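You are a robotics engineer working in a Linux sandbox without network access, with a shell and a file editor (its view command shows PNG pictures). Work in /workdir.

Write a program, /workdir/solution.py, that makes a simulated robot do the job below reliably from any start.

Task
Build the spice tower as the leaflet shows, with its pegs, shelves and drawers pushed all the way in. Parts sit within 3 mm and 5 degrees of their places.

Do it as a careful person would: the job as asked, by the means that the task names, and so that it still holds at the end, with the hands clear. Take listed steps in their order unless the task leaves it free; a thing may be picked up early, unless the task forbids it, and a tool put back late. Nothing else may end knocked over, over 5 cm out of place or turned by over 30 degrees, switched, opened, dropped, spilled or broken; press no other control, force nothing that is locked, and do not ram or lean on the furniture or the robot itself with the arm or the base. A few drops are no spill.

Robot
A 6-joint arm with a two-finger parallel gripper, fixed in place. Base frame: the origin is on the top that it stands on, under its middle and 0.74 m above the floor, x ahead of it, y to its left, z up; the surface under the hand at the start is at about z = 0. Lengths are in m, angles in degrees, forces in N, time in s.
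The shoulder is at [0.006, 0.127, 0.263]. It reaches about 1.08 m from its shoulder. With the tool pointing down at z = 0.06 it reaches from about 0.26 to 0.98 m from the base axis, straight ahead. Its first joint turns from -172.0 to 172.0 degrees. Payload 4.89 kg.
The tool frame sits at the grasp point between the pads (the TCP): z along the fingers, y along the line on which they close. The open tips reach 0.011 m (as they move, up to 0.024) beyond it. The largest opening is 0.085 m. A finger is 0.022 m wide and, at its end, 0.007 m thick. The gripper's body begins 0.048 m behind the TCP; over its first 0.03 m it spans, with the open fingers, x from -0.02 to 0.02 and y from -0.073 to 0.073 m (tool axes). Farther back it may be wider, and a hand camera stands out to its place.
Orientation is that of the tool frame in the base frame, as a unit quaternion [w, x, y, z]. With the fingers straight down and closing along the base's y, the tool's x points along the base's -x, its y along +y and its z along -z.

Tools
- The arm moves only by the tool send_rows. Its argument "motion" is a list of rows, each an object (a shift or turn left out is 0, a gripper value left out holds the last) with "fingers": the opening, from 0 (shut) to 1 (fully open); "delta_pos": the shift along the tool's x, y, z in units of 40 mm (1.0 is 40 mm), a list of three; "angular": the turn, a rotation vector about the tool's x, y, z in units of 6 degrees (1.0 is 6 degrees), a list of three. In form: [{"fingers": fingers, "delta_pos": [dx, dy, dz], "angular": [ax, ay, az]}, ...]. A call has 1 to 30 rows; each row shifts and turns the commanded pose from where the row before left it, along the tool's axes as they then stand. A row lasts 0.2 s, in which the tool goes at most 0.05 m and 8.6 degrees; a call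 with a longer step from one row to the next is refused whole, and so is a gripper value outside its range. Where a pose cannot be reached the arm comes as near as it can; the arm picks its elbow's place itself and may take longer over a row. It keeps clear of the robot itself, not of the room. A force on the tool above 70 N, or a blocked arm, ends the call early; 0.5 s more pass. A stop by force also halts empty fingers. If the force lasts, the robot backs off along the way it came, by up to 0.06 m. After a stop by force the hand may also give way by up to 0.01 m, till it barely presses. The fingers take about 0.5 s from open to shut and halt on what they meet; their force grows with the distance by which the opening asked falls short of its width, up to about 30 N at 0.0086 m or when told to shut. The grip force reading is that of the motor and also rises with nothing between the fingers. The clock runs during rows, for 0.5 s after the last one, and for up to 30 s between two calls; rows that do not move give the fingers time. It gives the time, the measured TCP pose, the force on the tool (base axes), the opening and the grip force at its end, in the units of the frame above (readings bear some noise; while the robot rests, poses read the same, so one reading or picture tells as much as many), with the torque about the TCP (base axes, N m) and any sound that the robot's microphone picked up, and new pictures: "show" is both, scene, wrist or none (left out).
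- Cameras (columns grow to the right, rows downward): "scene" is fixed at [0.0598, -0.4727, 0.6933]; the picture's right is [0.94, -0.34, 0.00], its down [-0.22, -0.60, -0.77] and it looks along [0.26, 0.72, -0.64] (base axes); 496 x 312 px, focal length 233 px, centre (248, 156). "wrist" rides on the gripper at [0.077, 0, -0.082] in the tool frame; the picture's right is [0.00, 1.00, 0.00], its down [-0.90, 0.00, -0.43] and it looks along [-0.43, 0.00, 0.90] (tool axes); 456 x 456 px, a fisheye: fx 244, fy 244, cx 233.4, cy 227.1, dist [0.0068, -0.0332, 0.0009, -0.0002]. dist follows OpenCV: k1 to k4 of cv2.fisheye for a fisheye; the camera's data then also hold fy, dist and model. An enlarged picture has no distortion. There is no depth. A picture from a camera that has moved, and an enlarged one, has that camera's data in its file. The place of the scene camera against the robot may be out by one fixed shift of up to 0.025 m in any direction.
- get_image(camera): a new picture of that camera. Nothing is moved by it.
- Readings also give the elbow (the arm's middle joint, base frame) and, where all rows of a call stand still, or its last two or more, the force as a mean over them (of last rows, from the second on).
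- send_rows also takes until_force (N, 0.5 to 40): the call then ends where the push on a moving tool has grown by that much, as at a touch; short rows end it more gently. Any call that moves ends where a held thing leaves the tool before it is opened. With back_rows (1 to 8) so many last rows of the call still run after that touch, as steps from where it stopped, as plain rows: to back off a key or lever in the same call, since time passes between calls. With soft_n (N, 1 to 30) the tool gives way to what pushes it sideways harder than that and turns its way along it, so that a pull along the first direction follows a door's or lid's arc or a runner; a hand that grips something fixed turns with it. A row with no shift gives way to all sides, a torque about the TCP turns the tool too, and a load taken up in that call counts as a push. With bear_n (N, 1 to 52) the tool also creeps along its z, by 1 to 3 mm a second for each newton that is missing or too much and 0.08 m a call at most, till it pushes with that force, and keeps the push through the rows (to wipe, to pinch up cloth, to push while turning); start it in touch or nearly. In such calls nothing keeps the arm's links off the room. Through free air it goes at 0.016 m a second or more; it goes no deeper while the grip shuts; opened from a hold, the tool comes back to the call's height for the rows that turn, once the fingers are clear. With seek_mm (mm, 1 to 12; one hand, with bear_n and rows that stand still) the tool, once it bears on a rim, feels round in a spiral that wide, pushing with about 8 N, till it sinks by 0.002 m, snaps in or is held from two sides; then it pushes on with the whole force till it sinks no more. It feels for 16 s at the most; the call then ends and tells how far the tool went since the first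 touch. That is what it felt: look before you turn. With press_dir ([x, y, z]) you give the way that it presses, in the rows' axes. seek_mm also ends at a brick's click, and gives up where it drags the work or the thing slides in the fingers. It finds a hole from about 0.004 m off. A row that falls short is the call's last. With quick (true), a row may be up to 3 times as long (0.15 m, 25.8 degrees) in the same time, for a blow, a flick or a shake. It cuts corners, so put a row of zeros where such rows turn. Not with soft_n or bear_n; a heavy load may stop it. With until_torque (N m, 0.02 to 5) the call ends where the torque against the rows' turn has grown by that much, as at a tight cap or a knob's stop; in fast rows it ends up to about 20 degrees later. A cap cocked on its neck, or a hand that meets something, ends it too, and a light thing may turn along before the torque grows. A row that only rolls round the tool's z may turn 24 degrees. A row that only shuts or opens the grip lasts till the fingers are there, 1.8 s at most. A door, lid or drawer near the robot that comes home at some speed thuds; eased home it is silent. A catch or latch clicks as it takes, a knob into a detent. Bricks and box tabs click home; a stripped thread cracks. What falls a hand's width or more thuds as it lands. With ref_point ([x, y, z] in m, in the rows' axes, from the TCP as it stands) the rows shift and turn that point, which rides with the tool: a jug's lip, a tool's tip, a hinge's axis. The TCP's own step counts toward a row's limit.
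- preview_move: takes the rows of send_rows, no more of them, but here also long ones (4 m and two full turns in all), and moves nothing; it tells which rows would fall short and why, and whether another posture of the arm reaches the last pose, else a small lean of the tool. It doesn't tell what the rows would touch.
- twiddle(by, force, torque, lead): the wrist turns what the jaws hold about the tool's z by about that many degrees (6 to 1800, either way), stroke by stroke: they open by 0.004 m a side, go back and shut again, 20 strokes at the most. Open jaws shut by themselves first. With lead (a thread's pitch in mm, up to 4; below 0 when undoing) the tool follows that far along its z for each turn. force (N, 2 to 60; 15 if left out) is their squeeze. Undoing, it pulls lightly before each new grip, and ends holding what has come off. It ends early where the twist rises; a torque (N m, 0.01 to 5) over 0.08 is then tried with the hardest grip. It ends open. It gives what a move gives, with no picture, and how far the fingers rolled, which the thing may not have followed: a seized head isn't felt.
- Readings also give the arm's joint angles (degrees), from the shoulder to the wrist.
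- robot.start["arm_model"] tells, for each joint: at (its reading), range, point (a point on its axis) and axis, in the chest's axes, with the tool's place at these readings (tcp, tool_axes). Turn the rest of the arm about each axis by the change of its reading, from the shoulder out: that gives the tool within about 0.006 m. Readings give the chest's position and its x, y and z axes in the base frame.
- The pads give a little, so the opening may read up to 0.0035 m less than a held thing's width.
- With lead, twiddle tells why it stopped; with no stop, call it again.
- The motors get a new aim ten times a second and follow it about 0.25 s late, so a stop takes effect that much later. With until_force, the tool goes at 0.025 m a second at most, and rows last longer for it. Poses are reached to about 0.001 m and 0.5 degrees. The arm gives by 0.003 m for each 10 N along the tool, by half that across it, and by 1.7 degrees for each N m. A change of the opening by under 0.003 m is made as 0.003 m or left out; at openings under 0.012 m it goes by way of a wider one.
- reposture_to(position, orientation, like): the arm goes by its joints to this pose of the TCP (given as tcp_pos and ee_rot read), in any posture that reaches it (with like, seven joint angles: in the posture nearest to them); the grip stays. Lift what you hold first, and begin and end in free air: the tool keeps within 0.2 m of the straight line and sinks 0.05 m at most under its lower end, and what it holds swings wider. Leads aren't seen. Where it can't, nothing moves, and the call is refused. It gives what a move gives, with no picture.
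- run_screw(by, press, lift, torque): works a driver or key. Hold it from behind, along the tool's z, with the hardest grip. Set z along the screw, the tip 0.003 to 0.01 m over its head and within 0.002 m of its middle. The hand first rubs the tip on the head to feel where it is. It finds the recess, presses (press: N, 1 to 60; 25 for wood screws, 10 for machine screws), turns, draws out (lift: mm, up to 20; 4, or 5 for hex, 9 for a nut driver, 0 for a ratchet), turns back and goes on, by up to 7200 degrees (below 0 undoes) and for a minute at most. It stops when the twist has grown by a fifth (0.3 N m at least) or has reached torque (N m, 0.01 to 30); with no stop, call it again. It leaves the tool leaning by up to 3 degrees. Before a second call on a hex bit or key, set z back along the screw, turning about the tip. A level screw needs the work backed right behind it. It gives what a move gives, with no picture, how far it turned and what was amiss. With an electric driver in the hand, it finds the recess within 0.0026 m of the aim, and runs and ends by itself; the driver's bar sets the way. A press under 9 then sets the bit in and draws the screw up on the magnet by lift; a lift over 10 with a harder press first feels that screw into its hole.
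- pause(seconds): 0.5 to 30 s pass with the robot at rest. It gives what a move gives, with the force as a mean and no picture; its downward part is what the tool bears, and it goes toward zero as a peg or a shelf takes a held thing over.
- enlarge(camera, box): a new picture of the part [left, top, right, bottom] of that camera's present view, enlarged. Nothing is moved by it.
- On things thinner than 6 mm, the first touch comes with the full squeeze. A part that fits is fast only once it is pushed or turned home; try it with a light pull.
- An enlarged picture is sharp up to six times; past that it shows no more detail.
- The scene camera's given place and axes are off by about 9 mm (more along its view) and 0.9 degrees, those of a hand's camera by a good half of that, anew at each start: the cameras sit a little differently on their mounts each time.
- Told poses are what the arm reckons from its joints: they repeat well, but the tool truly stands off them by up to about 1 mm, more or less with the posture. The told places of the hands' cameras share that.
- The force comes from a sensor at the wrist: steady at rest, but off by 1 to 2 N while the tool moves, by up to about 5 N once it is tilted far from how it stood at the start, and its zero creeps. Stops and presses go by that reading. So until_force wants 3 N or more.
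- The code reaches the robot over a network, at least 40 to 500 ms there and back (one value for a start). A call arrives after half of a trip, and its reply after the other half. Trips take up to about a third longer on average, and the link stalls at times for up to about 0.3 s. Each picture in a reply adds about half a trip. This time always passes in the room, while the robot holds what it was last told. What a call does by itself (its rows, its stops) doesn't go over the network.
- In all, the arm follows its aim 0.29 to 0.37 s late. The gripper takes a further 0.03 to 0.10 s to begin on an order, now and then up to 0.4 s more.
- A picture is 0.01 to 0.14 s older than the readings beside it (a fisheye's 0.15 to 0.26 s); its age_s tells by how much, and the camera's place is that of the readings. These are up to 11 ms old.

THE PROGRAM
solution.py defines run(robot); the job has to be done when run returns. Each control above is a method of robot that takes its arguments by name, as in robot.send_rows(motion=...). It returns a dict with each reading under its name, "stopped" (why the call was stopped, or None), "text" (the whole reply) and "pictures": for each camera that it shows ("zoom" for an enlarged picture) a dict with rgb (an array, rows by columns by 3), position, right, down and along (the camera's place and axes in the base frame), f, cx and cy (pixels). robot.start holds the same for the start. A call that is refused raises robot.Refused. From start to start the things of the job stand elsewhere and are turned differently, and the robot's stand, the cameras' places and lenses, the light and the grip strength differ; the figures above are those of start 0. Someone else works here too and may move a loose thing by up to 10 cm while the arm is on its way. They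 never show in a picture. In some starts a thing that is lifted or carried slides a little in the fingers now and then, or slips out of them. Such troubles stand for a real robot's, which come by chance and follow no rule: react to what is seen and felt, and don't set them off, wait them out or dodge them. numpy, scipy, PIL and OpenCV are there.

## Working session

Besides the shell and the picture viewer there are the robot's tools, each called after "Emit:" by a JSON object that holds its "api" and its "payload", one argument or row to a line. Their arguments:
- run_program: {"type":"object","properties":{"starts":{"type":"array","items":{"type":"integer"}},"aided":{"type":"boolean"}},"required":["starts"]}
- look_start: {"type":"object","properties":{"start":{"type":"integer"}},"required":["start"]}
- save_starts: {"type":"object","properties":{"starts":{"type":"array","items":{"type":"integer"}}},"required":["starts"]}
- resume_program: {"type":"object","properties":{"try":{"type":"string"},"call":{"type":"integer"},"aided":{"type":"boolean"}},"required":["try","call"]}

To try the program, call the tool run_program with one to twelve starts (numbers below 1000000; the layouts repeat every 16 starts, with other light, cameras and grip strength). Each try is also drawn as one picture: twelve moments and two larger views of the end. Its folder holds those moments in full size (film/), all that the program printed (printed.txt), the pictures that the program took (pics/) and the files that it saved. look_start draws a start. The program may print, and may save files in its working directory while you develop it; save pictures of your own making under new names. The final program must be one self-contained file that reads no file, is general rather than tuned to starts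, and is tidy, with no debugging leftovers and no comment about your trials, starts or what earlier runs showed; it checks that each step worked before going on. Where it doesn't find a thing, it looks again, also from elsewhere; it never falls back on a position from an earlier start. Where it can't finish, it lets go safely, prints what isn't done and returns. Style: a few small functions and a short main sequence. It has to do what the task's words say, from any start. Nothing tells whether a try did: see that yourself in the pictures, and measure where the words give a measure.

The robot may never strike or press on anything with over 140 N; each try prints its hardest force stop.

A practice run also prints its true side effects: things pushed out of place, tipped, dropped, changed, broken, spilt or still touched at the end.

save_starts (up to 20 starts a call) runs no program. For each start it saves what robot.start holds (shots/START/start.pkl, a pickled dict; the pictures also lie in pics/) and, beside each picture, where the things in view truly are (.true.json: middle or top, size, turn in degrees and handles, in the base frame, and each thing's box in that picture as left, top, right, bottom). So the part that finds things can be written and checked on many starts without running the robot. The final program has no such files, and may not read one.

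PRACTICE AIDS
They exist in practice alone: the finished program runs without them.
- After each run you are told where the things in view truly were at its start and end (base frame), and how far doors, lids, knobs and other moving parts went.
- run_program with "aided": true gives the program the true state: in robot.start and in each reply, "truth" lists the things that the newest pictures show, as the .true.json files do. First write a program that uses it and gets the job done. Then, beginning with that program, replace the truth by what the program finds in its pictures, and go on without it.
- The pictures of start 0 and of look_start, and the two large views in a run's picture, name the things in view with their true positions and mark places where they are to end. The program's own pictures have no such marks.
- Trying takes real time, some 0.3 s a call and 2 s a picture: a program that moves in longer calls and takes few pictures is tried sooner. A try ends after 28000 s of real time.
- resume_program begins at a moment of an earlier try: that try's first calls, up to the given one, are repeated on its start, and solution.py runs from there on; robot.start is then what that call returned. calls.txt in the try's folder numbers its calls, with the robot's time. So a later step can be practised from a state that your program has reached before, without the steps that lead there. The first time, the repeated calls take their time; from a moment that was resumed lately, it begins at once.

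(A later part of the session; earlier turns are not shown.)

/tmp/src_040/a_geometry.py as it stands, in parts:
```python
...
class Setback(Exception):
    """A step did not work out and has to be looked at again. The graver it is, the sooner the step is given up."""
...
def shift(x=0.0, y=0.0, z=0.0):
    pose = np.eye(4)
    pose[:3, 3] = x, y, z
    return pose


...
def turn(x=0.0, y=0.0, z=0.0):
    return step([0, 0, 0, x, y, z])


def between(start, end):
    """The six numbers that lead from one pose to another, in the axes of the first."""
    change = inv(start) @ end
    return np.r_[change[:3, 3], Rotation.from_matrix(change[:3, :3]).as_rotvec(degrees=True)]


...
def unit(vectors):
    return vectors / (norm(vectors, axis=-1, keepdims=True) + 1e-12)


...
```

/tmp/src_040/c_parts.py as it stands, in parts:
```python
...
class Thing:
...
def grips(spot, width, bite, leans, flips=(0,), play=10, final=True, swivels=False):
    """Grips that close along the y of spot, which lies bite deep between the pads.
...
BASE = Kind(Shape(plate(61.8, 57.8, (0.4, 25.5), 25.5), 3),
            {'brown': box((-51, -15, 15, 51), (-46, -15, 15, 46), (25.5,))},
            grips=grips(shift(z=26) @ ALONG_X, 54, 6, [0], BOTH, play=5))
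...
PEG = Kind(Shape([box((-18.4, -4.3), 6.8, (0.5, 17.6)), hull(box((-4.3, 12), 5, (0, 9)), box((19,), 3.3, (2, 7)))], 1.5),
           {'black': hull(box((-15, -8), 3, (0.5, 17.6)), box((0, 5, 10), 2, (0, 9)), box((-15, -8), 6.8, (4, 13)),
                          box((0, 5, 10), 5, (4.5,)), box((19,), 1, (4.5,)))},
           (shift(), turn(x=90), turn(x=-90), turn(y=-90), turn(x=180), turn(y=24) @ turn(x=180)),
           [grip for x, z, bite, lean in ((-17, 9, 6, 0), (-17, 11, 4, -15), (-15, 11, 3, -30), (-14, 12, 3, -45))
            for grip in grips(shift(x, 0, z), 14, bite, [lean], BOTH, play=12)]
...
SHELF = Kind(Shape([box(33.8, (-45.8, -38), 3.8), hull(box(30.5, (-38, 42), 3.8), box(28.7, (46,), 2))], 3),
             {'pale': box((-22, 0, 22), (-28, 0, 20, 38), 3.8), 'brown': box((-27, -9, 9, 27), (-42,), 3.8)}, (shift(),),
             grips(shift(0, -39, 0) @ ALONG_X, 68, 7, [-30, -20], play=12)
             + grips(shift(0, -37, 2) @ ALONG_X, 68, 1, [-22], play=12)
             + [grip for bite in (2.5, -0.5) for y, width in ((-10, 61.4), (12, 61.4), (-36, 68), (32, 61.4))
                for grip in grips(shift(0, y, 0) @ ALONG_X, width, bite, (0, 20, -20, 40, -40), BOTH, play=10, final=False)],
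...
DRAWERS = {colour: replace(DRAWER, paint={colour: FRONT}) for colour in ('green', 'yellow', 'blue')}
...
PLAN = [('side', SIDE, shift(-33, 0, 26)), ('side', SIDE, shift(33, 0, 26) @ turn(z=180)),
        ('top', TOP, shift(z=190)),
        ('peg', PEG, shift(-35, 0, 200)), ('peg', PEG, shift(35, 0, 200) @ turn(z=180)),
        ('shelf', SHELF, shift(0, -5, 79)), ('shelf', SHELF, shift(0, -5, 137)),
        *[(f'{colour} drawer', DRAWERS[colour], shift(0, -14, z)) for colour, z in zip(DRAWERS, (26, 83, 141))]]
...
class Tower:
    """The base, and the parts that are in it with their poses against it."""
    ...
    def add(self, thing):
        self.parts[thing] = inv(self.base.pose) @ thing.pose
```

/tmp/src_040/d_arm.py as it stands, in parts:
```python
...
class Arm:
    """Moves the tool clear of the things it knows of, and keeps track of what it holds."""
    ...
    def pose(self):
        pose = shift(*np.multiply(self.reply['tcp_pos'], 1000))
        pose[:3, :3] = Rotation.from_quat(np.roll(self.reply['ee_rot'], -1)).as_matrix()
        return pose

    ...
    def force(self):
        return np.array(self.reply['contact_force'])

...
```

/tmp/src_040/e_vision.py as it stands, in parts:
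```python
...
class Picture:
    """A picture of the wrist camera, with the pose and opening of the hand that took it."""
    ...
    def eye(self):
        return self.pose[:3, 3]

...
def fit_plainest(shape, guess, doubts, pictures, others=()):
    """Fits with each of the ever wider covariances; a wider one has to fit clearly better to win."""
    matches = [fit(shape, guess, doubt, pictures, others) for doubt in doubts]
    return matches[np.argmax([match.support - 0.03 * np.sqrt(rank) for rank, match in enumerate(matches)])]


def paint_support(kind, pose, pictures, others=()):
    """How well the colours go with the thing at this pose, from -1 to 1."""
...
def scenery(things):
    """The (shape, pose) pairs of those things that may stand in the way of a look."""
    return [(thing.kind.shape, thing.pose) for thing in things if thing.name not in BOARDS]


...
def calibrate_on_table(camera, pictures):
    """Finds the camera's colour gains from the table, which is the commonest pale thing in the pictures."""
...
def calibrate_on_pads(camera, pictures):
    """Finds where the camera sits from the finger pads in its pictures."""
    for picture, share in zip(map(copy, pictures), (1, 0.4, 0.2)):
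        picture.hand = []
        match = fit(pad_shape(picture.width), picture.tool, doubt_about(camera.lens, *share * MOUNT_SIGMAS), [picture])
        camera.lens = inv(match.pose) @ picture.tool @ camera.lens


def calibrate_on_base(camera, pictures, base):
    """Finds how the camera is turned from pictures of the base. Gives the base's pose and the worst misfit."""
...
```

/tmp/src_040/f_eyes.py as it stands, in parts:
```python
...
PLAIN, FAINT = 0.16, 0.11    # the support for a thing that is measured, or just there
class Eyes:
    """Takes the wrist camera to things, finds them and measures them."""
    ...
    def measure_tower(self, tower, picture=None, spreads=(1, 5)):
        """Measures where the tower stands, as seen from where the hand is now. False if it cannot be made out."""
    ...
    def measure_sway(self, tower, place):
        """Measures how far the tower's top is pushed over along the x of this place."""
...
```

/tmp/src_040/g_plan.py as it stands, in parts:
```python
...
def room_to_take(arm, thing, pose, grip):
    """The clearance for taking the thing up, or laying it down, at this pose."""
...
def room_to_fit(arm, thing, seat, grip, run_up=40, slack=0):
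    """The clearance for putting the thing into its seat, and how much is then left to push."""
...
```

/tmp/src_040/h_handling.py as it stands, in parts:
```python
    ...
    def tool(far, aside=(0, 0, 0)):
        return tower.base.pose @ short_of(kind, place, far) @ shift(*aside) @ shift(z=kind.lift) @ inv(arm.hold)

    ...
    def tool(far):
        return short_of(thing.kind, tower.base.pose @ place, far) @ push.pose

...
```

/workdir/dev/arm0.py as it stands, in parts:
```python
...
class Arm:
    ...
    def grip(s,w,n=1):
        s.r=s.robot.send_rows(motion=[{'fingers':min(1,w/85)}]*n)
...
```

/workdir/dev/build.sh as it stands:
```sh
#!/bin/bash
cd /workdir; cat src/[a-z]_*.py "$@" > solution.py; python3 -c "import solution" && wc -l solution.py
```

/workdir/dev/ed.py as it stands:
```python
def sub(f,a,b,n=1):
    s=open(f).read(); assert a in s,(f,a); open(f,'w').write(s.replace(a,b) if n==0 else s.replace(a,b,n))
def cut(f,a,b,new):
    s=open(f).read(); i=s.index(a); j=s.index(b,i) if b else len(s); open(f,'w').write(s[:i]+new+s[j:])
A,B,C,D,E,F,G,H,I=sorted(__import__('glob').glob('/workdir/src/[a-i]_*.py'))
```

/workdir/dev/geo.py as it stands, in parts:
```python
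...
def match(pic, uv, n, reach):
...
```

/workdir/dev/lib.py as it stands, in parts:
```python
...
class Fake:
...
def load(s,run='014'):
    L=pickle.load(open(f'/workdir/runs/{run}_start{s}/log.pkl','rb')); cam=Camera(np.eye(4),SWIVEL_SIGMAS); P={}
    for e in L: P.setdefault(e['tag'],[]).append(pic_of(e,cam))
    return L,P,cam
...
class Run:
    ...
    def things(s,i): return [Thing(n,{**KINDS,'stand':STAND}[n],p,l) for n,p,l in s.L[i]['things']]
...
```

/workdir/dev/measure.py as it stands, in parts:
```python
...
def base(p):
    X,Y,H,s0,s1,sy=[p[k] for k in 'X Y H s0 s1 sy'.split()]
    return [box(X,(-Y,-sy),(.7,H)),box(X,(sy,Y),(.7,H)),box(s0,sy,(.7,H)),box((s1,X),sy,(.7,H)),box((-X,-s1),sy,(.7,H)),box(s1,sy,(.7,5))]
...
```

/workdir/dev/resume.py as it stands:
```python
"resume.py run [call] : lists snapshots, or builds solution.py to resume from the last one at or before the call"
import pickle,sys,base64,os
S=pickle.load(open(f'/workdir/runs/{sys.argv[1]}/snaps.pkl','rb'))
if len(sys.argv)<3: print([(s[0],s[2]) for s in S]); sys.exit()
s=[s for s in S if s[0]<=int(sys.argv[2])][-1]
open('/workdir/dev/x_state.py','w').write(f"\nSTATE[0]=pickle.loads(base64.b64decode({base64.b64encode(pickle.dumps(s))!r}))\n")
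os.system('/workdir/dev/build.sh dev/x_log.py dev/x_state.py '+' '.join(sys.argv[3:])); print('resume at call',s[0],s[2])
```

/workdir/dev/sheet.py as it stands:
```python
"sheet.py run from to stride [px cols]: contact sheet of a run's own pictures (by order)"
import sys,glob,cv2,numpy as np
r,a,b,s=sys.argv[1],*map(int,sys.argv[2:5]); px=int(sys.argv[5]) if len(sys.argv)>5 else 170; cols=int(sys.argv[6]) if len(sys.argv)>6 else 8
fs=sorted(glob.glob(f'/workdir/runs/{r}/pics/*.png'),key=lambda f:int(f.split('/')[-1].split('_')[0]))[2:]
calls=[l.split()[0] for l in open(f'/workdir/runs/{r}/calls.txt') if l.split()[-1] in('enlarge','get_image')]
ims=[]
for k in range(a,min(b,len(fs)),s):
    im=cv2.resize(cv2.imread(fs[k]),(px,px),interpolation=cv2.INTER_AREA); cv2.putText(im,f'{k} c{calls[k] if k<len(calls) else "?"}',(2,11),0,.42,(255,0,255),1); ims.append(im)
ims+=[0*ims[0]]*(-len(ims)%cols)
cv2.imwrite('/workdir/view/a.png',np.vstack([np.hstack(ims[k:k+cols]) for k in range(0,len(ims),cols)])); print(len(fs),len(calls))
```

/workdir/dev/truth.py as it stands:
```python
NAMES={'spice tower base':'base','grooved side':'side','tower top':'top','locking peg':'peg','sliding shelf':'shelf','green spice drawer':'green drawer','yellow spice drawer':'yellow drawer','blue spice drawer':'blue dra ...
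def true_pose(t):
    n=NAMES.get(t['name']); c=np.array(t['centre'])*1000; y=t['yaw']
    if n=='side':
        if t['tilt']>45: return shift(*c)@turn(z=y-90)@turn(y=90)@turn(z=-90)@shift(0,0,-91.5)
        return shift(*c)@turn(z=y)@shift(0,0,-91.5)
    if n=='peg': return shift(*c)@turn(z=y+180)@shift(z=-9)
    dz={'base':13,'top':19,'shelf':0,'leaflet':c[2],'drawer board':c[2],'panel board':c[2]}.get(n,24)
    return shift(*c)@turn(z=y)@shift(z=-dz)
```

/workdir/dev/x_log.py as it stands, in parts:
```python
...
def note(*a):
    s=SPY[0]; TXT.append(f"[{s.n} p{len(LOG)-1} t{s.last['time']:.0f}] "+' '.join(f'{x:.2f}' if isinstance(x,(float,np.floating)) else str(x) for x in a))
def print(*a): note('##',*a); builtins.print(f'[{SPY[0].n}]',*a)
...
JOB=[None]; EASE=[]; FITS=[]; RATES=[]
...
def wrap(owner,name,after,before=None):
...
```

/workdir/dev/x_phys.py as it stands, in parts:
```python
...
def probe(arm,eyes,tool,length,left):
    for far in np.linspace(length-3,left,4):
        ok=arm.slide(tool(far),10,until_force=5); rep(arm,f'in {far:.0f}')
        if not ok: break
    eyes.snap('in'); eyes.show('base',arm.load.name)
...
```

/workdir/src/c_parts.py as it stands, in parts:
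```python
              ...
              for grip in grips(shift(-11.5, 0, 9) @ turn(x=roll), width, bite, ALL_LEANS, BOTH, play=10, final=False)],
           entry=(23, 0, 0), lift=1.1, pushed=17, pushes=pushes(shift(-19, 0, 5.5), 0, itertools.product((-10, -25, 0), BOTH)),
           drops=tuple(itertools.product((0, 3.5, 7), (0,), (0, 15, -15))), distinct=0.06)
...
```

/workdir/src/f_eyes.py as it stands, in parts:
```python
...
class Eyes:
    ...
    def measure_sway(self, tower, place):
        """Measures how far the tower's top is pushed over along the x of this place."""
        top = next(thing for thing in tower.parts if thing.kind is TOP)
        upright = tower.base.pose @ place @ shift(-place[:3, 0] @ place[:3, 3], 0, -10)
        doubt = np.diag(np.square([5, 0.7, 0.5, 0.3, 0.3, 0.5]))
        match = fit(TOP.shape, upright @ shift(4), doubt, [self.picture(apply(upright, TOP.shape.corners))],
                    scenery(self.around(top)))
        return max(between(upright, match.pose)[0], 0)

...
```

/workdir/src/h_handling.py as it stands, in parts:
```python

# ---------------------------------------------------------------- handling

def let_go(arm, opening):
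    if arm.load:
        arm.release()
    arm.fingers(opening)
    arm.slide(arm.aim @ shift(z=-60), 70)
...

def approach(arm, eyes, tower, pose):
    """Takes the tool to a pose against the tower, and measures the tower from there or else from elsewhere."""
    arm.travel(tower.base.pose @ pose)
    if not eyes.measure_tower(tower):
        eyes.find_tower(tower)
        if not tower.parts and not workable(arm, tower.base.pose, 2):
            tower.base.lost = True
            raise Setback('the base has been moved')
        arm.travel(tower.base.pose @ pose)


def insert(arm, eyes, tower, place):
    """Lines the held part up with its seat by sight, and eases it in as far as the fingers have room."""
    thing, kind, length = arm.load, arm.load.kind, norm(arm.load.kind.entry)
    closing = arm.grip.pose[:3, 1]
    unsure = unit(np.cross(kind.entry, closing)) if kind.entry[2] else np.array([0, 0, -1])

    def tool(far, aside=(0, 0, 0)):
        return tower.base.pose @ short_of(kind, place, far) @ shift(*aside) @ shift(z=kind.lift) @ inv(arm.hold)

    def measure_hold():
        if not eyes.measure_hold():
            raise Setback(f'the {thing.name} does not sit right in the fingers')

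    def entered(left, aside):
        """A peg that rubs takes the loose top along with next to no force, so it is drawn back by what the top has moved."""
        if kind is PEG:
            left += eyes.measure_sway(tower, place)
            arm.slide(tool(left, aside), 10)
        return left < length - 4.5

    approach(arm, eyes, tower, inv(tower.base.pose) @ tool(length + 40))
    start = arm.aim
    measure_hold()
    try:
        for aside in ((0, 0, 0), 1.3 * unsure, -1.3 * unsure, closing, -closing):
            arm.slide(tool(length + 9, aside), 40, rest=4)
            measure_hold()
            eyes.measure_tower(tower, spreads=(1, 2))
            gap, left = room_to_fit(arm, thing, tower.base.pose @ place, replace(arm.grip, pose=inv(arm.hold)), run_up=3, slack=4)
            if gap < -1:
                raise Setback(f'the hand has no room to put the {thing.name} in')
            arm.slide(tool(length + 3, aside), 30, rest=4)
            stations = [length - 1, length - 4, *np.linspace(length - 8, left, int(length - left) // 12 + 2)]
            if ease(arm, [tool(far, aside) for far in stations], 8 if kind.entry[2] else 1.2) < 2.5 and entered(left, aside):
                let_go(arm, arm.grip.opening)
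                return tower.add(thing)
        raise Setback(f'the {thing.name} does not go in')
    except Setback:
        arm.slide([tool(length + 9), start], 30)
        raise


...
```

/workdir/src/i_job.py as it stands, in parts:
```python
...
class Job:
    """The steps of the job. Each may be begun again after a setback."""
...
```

View /workdir/view/b.png

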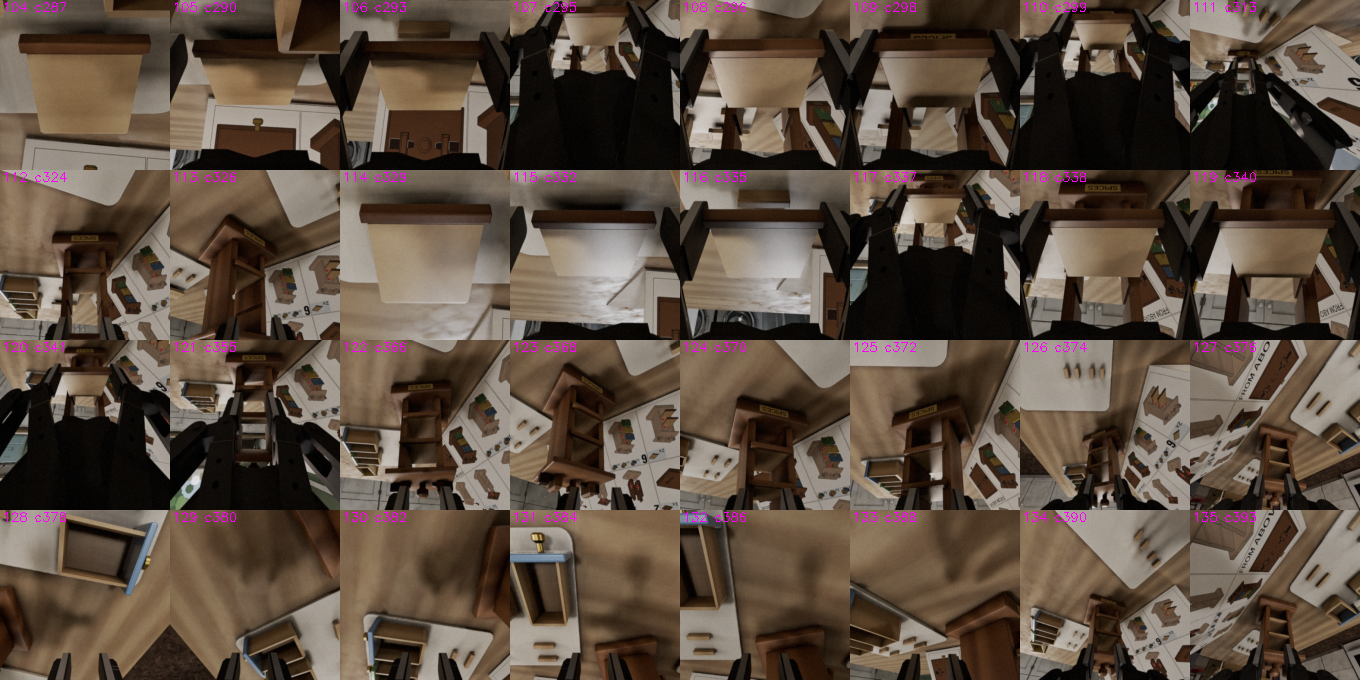

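View /workdir/view/a.png

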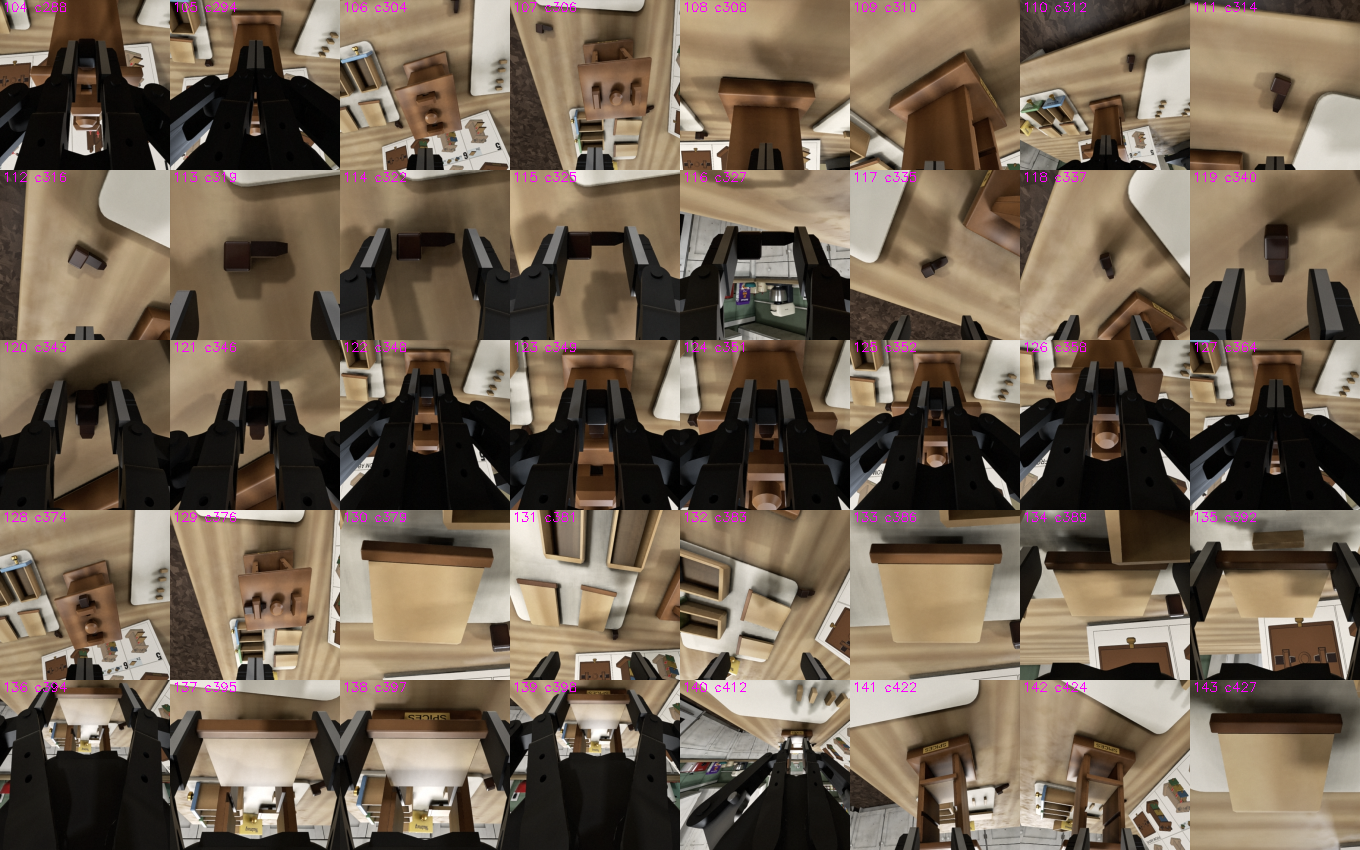

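```bash
cd /workdir; python3 dev/sheet.py 040_start112 84 108 1 225 6; cp view/a.png view/b.png; awk '$1>=228 && $1<=306{printf "%s:%s%s ",$1,$2,substr($4,1,1)}' runs/040_start112/calls.txt; python3 dev/sheet.py 040_start115 84 316 5 150 9
```

```text
198 198
228:633.9s 229:637.7s 230:637.9e 231:639.9s 232:643.3s 233:643.5e 234:645.0s 235:646.9s 236:647.1e 237:657.9s 238:658.1e 239:658.7e 240:661.5s 241:661.7e 242:662.3e 243:664.8s 244:666.8s 245:668.7s 246:670.7s 247:672.8s 248:673.0e 249:674.7s 250:676.0s 251:678.2s 252:679.4s 253:681.7s 254:681.9e 255:684.9s 256:687.8s 257:689.8s 258:691.9s 259:693.7s 260:695.6s 261:697.4s 262:699.7s 263:702.3s 264:702.5e 265:706.8s 266:706.9e 267:709.4s 268:714.7s 269:719.8s 270:720.0e 271:721.9s 272:725.3s 273:725.5e 274:727.0s 275:728.9s 276:729.1e 277:734.1s 278:734.5e 279:735.2e 280:738.3s 281:738.5e 282:739.2e 283:741.7s 284:743.7s 285:745.8s 286:747.8s 287:749.8s 288:750.0e 289:751.8s 290:753.0s 291:755.2s 292:756.5s 293:758.8s 294:759.0e 295:762.0s 296:764.9s 297:767.1s 298:769.2s 299:771.0s 300:772.9s 301:774.7s 302:777.0s 303:779.7s 304:779.9e 305:784.1s 306:784.3e 314 314
```

View /workdir/view/b.png

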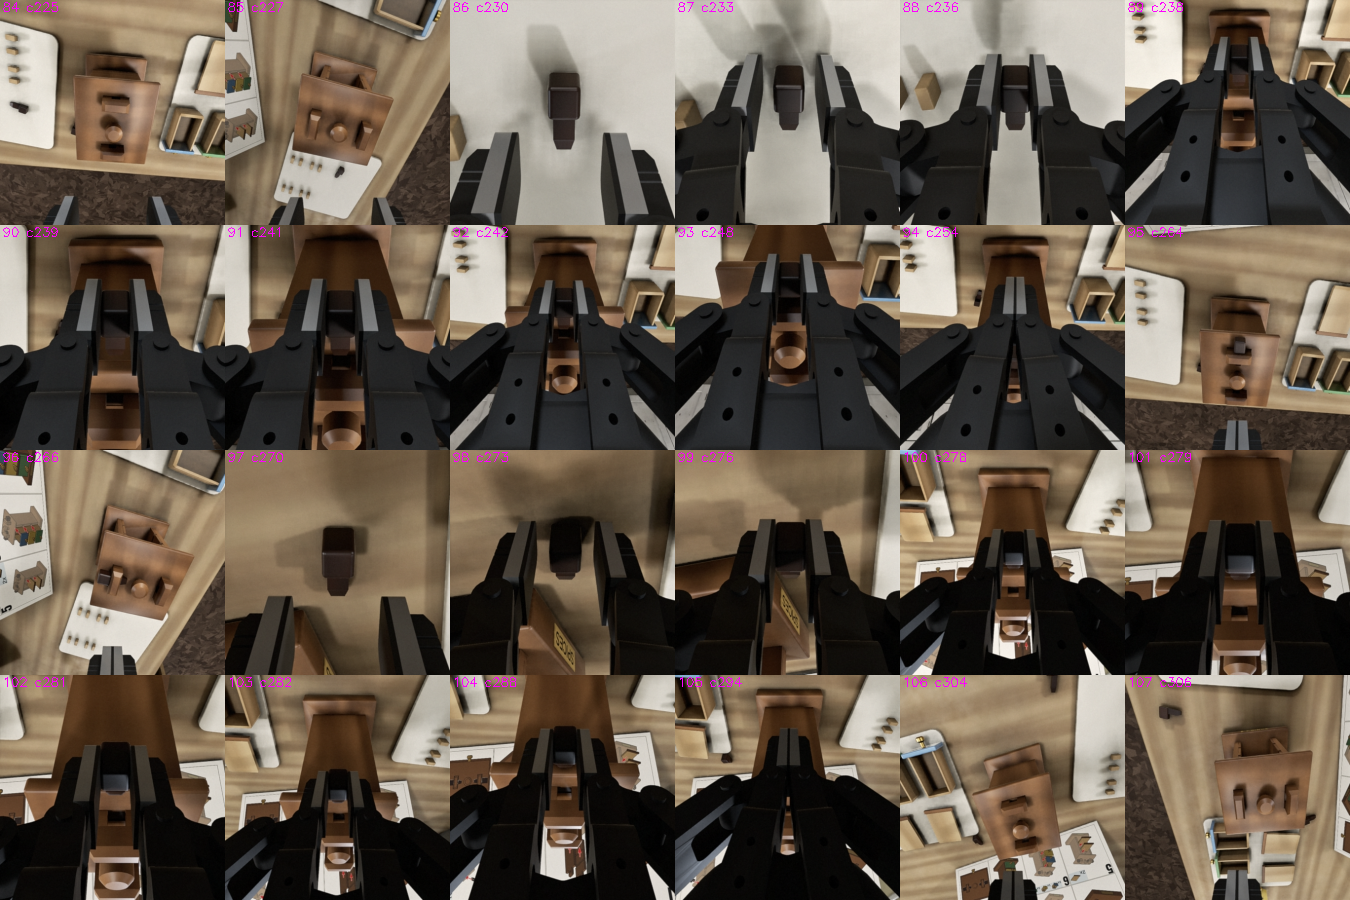

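View /workdir/view/a.png

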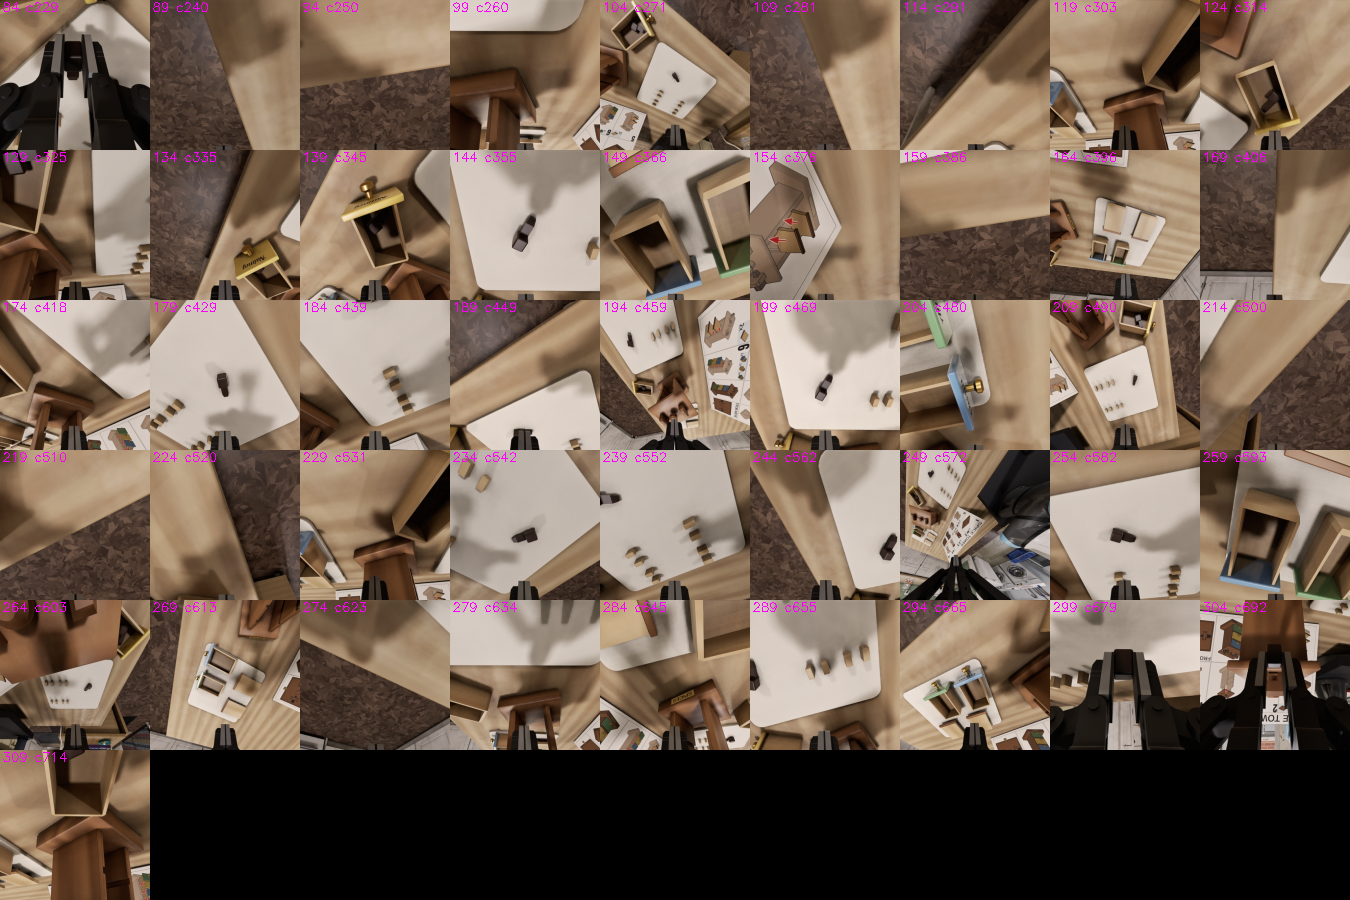

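```bash
cd /workdir; cat > /tmp/v.py <<'EOF'
import glob,cv2,numpy as np
ims=[]
for r,ks in (('040_start112',(91,93,97,98,99,102,104)),('040_start115',(297,298,299,302,304))):
    fs=sorted(glob.glob(f'/workdir/runs/{r}/pics/*.png'),key=lambda f:int(f.split('/')[-1].split('_')[0]))[2:]
    for k in ks:
        im=cv2.imread(fs[k]); h=im.shape[0]; im=im[h//8:h*7//8,h//8:h*7//8]; im=(255*(cv2.resize(im,(300,300))/255)**.55).astype(np.uint8); cv2.putText(im,f'{r[-3:]}:{k}',(2,11),0,.45,(255,0,255),1); ims.append(im)
cv2.imwrite('/workdir/view/a.png',np.vstack([np.hstack(ims[k:k+4]) for k in range(0,12,4)]))
EOF
python3 /tmp/v.py; awk '$1>=668 && $1<=700{printf "%s:%s%s ",$1,$2,substr($4,1,1)}' runs/040_start115/calls.txt
cat > solution.py <<'EOF'
import numpy as np
def run(robot):
    r=robot.send_rows(motion=[{}],show='both')
    print('tcp',r['tcp_pos'],r['ee_rot'],'w',r['grip_width'],'F',r['contact_force'])
    for t in r['truth']:
        if t['name'] in('locking peg','tower top','spice tower base'): print({k:v for k,v in t.items() if k not in('box','size','handles')})
EOF
```

```text
668:2570.7s 669:2570.8e 670:2576.7s 671:2581.6s 672:2585.9s 673:2586.0e 674:2587.8s 675:2591.2s 676:2591.3e 677:2592.7s 678:2594.5s 679:2594.6e 680:2604.2s 681:2610.3s 682:2610.5e 683:2611.0e 684:2613.8s 685:2613.9e 686:2614.5e 687:2616.8s 688:2618.8s 689:2620.5s 690:2622.5s 691:2624.4s 692:2624.6e 693:2626.8s 694:2627.9s 695:2630.1s 696:2631.2s 697:2633.4s 698:2633.5e 699:2636.2s 700:2638.9s 
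```

View /workdir/view/a.png

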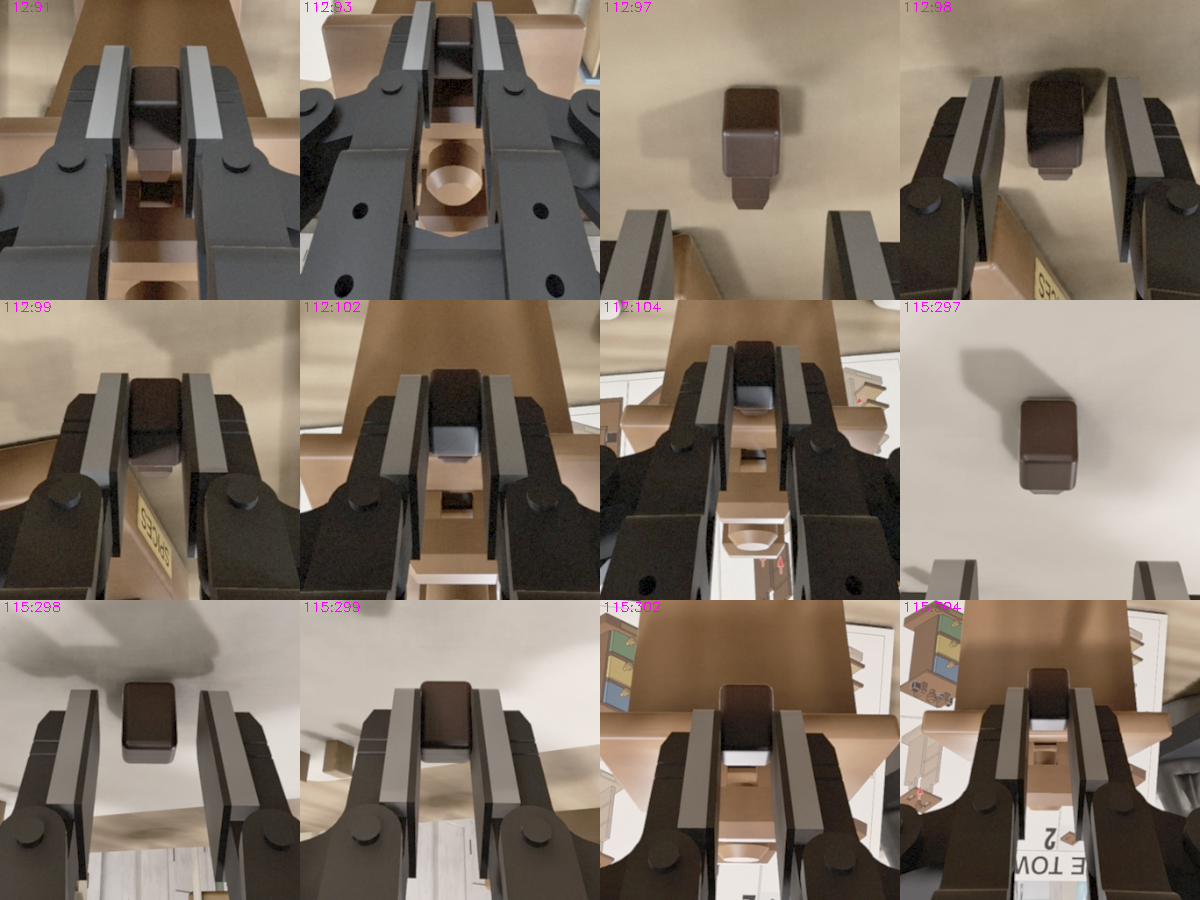

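Emit:
{"api": "resume_program", "payload": {
  "try": "040_start112",
  "call": 289,
  "aided": true
}}

```text
start 112: the program ran to its end; ended at 753 s after 1 calls; force stops 0; side effects: ch peg0 is still touched; picture: runs/041_start112/film.png
truly, at the start (base frame, m): spice tower base middle [0.617, 0.032, 0.013], turned -81.0 degrees; grooved side middle [0.437, -0.114, 0.051], turned 128.0 degrees; locking peg middle [0.616, -0.11, 0.007], turned -63.0 degrees; sliding shelf middle [0.754, 0.189, 0.024], turned 44.0 degrees; grooved side middle [0.469, -0.155, 0.051], turned 128.0 degrees; locking peg middle [0.546, -0.176, 0.017], turned -171.0 degrees; sliding shelf middle [0.834, 0.265, 0.024], turned 44.0 degrees; tower top middle [0.465, -0.281, 0.027], turned -28.0 degrees; green spice drawer middle [0.888, 0.128, 0.032], turned 44.0 degrees; yellow spice drawer middle [0.962, 0.284, 0.029], turned -72.0 degrees; blue spice drawer middle [0.824, 0.068, 0.032], turned 44.0 degrees; spice tower leaflet middle [0.478, 0.22, 0.133], turned 54.0 degrees; tower panel board middle [0.494, -0.187, 0.012], turned 38.0 degrees
truly, at the end (base frame, m): spice tower base middle [0.652, 0.009, 0.019], turned -44.0 degrees; grooved side middle [0.617, 0.042, 0.119], turned 136.0 degrees; locking peg middle [0.688, -0.025, 0.211], turned -44.0 degrees; sliding shelf middle [0.754, 0.189, 0.024], turned 44.0 degrees; grooved side middle [0.665, -0.003, 0.127], turned -44.0 degrees; locking peg middle [0.604, 0.055, 0.209], turned 136.0 degrees; sliding shelf middle [0.834, 0.265, 0.024], turned 44.0 degrees; tower top middle [0.631, 0.029, 0.214], turned 136.0 degrees; green spice drawer middle [0.888, 0.128, 0.032], turned 44.0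 degrees; yellow spice drawer middle [0.962, 0.284, 0.029], turned -72.0 degrees; blue spice drawer middle [0.824, 0.068, 0.032], turned 44.0 degrees; tower drawer board middle [0.844, 0.174, 0.01], turned 44.0 degrees; tower panel board middle [0.494, -0.187, 0.012], turned 38.0 degrees; spice tower leaflet middle [0.478, 0.22, 0.133], turned 54.0 degrees
tcp [0.7027, -0.0389, 0.2356] [-0.048, 0.919, -0.371, -0.123] w 0.0139 F [1.2, -1.2, 0.5]
{'name': 'spice tower base', 'centre': [0.652, 0.009, 0.019], 'yaw': -44.0, 'tilt': 6, 'foot_top_z': [-0.001, 0.039]}
{'name': 'locking peg', 'centre': [0.688, -0.025, 0.211], 'yaw': -44.0, 'tilt': 4, 'foot_top_z': [0.201, 0.221]}
{'name': 'locking peg', 'centre': [0.604, 0.055, 0.209], 'yaw': 136.0, 'tilt': 6, 'foot_top_z': [0.198, 0.22]}
{'name': 'tower top', 'centre': [0.631, 0.029, 0.214], 'yaw': 136.0, 'tilt': 6, 'foot_top_z': [0.188, 0.239]}
```

```bash
cd /workdir; cp solution.py dev/probe.py; cp /tmp/final_040.py solution.py
```

```text
(no output)
```

```bash
cd /workdir
cat > /tmp/e5.py <<'EOF'
exec(open('dev/ed.py').read())
sub(H,'''def approach(arm, eyes, tower, pose):''','''def touch_down(arm, pose):
    """Lowers the load to about this pose till it bears on something, and gives the height over the pose at which it touched."""
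    calm = arm.force[2]
    for height in np.arange(2.4, -5, -0.6):
        arm.slide(shift(z=height) @ pose, 10, rest=4)
        if arm.force[2] - calm > 0.9:
            return height + (arm.force[2] - calm) / STIFFNESS
    raise Setback(f'the {arm.load.name} does not come down on anything')


def approach(arm, eyes, tower, pose):''')
sub(H,'''# ---------------------------------------------------------------- handling

''','''# ---------------------------------------------------------------- handling

STIFFNESS = 3.3    # of the arm along the tool, in N/mm


''')
sub(H,'''    unsure = unit(np.cross(kind.entry, closing)) if kind.entry[2] else np.array([0, 0, -1])
''','''    unsure = unit(np.cross(kind.entry, closing)) if kind.entry[2] else np.array([0, 0, -1])
    over = np.array([0, 0, 5 * (kind is PEG)])    # a peg must not catch on the top's edge
''')
sub(H,'''    def entered(left, aside):
''','''    def line_up(aside):
        """Comes before the mouth of the seat. A peg finds its height by touching the top."""
        arm.slide(tool(length + 3, aside + over), 30, rest=4)
        if kind is PEG:
            aside = aside + (0, 0, touch_down(arm, tool(length + 3, aside)) + 0.55 + aside[2] / 3)
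            arm.slide(tool(length + 3, aside), 10, rest=4)
        return aside

    def entered(left, aside):
''')
sub(H,'''            left += eyes.measure_sway(tower, place)
''','''            left = min(left + eyes.measure_sway(tower, place), length)
''')
sub(H,"inv(tower.base.pose) @ tool(length + 40))","inv(tower.base.pose) @ tool(length + 40, over))")
sub(H,'''        for aside in ((0, 0, 0), 1.3 * unsure, -1.3 * unsure, closing, -closing):
            arm.slide(tool(length + 9, aside), 40, rest=4)
''','''        for aside in (np.zeros(3), 1.3 * unsure, -1.3 * unsure, closing, -closing):
            arm.slide(tool(length + 9, aside + over), 40, rest=4)
''')
sub(H,'''            arm.slide(tool(length + 3, aside), 30, rest=4)
            stations''','''            aside = line_up(aside)
            stations''')
sub(H,'''                return tower.add(thing)
        raise''','''                return tower.add(thing)
            arm.slide(tool(length + 3, aside), 20, rest=0)
        raise''')
sub(H,"arm.slide([tool(length + 9), start], 30)","arm.slide([tool(length + 9, over), start], 30)")
sub(F,'''        """Measures how far the tower's top is pushed over along the x of this place."""''','''        """Measures how far the tower's top is pushed over along the x of this place; infinite if it cannot be made out."""''')
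sub(F,"return max(between(upright, match.pose)[0], 0)","return max(between(upright, match.pose)[0], 0) if match.support > PLAIN else np.inf")
sub(C,"entry=(23, 0, 0), lift=1.1,","entry=(23, 0, 0), lift=0.5,")
EOF
python3 /tmp/e5.py; python3 dev/resume.py 037_start89 | cut -c1-700
cat > dev/x_touch.py <<'EOF'

# peg trials: insert and draw out again with biased holds
_slide=Arm.slide
def slide(a,*x,**k):
    r=_slide(a,*x,**k)
    if TAG[0]=='touch_down': TD.append((round(a.pose[2,3],2),round(a.force[2],2)))
    return r
Arm.slide=slide; TD=[]
wrap(G,'touch_down',lambda r,p,F,arm,pose:note(' touch',r,'F0',p[1],*[f'{z-pose[2,3]:.1f}:{f-p[1]:.1f}' for z,f in TD[p[0]:]]),lambda arm,pose:(len(TD),arm.force[2]))
BIAS=[np.eye(4)]
_take=take
def take(arm,eyes,thing,grip):
    if thing.kind is not PEG or not grip.final: return _take(arm,eyes,thing,grip)
    lean,dz,swivel=PLANNED.pop(0)
    g=PEG.grips[2*lean+PEG.grips.index(grip)%2]
    if room_to_take(arm,thing,thing.pose,g)<=0 or room_to_fit(arm,thing,JOB[0].tower.base.pose@PLAN[JOB[0].tower.done][2],g)[0]<=0: g=grip
    _take(arm,eyes,thing,g); BIAS[0]=shift(z=dz)@turn(y=swivel); note('bias',PEG.grips.index(g),dz,swivel)
_mh=Eyes.measure_hold
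def mh(e):
    a=e.arm
    if a.load.kind is PEG and TAG[0]=='insert':
        if getattr(a,'biased',None) is a.hold: a.hold=a.hold@inv(BIAS[0])
        r=_mh(e); a.biased=a.hold=a.hold@BIAS[0]; return r
    return _mh(e)
Eyes.measure_hold=mh
PLANNED=[(2,2,-4),(3,-1.5,4),(0,0,0),(0,0,0)]
_fp=Job.fit_part
def fp(j,n,*a):
    if n>4: raise KeyboardInterrupt
    return _fp(j,n,*a)
Job.fit_part=fp
_r2=_run
def _run(r):
    try: _r2(r)
    except KeyboardInterrupt: pass
EOF
```

```text
[(22, 'clear_leaflet[]'), (22, "find_parts['panel board']"), (46, "find_parts['drawer board']"), (70, 'set_base[]'), (107, 'lay_out[]'), (149, 'g[0]'), (177, 'g[1]'), (205, 'g[2]'), (234, 'g[3]'), (273, 'g[4]'), (313, 'g[5]'), (357, 'g[6]'), (400, 'g[7]'), (457, 'g[8]'), (522, 'g[9]'), (564, 'g[9]'), (569, 'g[8]'), (573, 'g[7]'), (578, 'g[4]'), (582, 'g[3]'), (586, 'return_leaflet[]')]
```

```bash
cd /workdir; cat >> dev/lib.py <<'EOF'

class Plain:
    "pictures of a run without a log; base=(x,y,yaw) at the start calibrates the camera"
    def __init__(s,run,base):
        s.fs=sorted(glob.glob(f'/workdir/runs/{run}/pics/*.png'),key=lambda f:int(f.split('/')[-1].split('_')[0]))[2:]
        s.arm=Arm(Fake(0)); s.eyes=Eyes(s.arm); s.cam=s.eyes.camera; s.lens0=s.cam.lens
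        P=[s.pic(k,85) for k in range(3)]; calibrate_on_table(s.cam,P); calibrate_on_pads(s.cam,P)
        b,m=calibrate_on_base(s.cam,[s.pic(k,85) for k in range(6,10)],shift(*base[:2])@turn(z=base[2])); s.misfit=m
    def pic(s,k,w=26):
        d=json.load(open(s.fs[k][:-3]+'json')); d['rgb']=cv2.imread(s.fs[k])[...,::-1].copy()
        told=shift(*np.multiply(d['position'],1000)); told[:3,:3]=Rotation.from_matrix(np.c_[d['right'],d['down'],d['along']]).as_matrix()
        p=Picture(d,s.cam,told@inv(s.lens0),w); p.rgb=d['rgb']; return p
EOF
cat > dev/t47.py <<'EOF'
exec(open('/workdir/dev/lib.py').read())
R=Plain('040_start111',(462,-367,-72)); print('misfit',R.misfit)
def insp(ks,done,kind,place,tag):
    base=Thing('base',BASE,shift(462,-367)@turn(z=-72)); T=Tower(base); T.done=done; R.arm.things=[base]
    for n,k,pl in PLAN[:done]: t=Thing(n,k,base.pose@pl); R.arm.things.append(t); T.add(t)
    P=[R.pic(k) for k in ks]; st=[]
    for p in P: ok=R.eyes.measure_tower(T,p); st.append(T.base.pose)
    for p,s in zip(P,st): p.tool=T.base.pose@inv(s)@p.tool
    way=unit(np.array(kind.entry,float)); doubts=[np.diag(np.square([*0.7+s*abs(way),1,1,1])) for s in (2,8)]
    m=fit_plainest(kind.shape,T.base.pose@place,doubts,P,scenery(R.arm.things))
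    print(tag,ok,between(shift(462,-367)@turn(z=-72),T.base.pose)[[0,1,5]],'support %.2f'%m.support,between(T.base.pose@place,m.pose),'paint %.2f'%paint_support(kind,m.pose,P,scenery(R.arm.things)))
insp((112,113),5,SHELF,PLAN[5][2],'shelf1 present')
insp((112,113),6,SHELF,PLAN[6][2],'shelf2 absent')
insp((122,123),6,SHELF,PLAN[6][2],'shelf2 present')
insp((124,125),6,SHELF,PLAN[6][2],'shelf2 present, other views')
insp((122,123),7,DRAWERS['green'],PLAN[7][2],'green absent')
insp((122,123),7,DRAWERS['yellow'],PLAN[8][2],'yellow absent')
EOF
timeout 300 python3 dev/t47.py; grep -h 'inspect shelf' runs/03[0-7]_*/log.txt | sed -E 's/.*inspect shelf \[([0-9-]+)\..*/\1/' | sort -n | uniq -c | awk '{printf "%s:%s ",$2,$1}'; python3 dev/resume.py 037_start89 234 dev/x_touch.py
```

```text
misfit 1.2320412363620183
shelf1 present True [-0.79 -0.19 -0.12] support 0.25 [0.16 0.87 0.09 0.06 0.25 0.  ] paint 0.08
shelf2 absent True [-0.85  0.06 -0.12] support -0.00 [ 0.12 -3.31 -0.49  0.74  0.15  0.22] paint -0.04
shelf2 present True [0.93 1.32 4.16] support 0.12 [ 0.15  1.39 -0.02 -0.02  0.21  0.04] paint -0.74
shelf2 present, other views True [1.21 1.6  3.59] support 0.10 [ 0.18  0.55  0.48 -0.08  0.1   0.24] paint -0.69
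green absent True [0.91 1.45 4.15] support 0.08 [ 1.07 -0.74  0.1   0.04  1.23  1.09] paint -0.98
yellow absent True [0.91 1.45 4.15] support 0.01 [ 0.81  1.14  0.27 -0.25  0.43  1.08] paint -0.96
[325:12 18:1 20:1 21:1 23:1 24:1 25:1 26:1 27:3 28:5 29:10 30:3 31:8 32:8 33:7 34:9 35:1 36:5 37:1 38:3 2113 solution.py
resume at call 234 g[3]
```

Emit:
{"api": "resume_program", "payload": {
  "try": "037_start89",
  "call": 234,
  "aided": true
}}

```text
start 89: the program ran to its end; ended at 748 s after 123 calls; force stops 0; side effects: none; picture: runs/042_start89/film.png
truly, at the start (base frame, m): spice tower base middle [0.386, -0.461, 0.013], turned 81.0 degrees; grooved side middle [0.388, -0.69, 0.051], turned 180.0 degrees; locking peg middle [0.509, -0.535, 0.007], turned -54.0 degrees; sliding shelf middle [0.383, -0.26, 0.024], turned 92.0 degrees; grooved side middle [0.44, -0.69, 0.051], turned 180.0 degrees; locking peg middle [0.515, -0.626, 0.017], turned -128.0 degrees; sliding shelf middle [0.38, -0.15, 0.024], turned 92.0 degrees; tower top middle [0.54, -0.74, 0.027], turned 90.0 degrees; green spice drawer middle [0.517, -0.201, 0.032], turned 92.0 degrees; yellow spice drawer middle [0.499, -0.017, 0.024], turned -88.0 degrees; blue spice drawer middle [0.52, -0.289, 0.032], turned 92.0 degrees; spice tower leaflet middle [0.175, -0.486, 0.133], turned 84.0 degrees
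truly, at the end (base frame, m): spice tower base middle [0.487, -0.446, 0.013], turned 3.0 degrees; grooved side middle [0.52, -0.444, 0.118], turned 3.0 degrees; locking peg middle [0.523, -0.444, 0.209], turned 3.0 degrees; sliding shelf middle [0.383, -0.26, 0.024], turned 92.0 degrees; grooved side middle [0.454, -0.448, 0.118], turned -177.0 degrees; locking peg middle [0.451, -0.448, 0.209], turned -177.0 degrees; sliding shelf middle [0.38, -0.15, 0.024], turned 92.0 degrees; tower top middle [0.487, -0.446, 0.209], turned -177.0 degrees; green spice drawer middle [0.517, -0.201, 0.032], turned 92.0 degrees; yellow spice drawer middle [0.499, -0.017, 0.024], turned -88.0 degrees; blue spice drawer middle [0.52, -0.289, 0.032], turned 92.0 degrees; tower drawer board middle [0.455, -0.203, 0.01], turned 92.0 degrees
[251] Setback: the peg does not sit right in the fingers.
```

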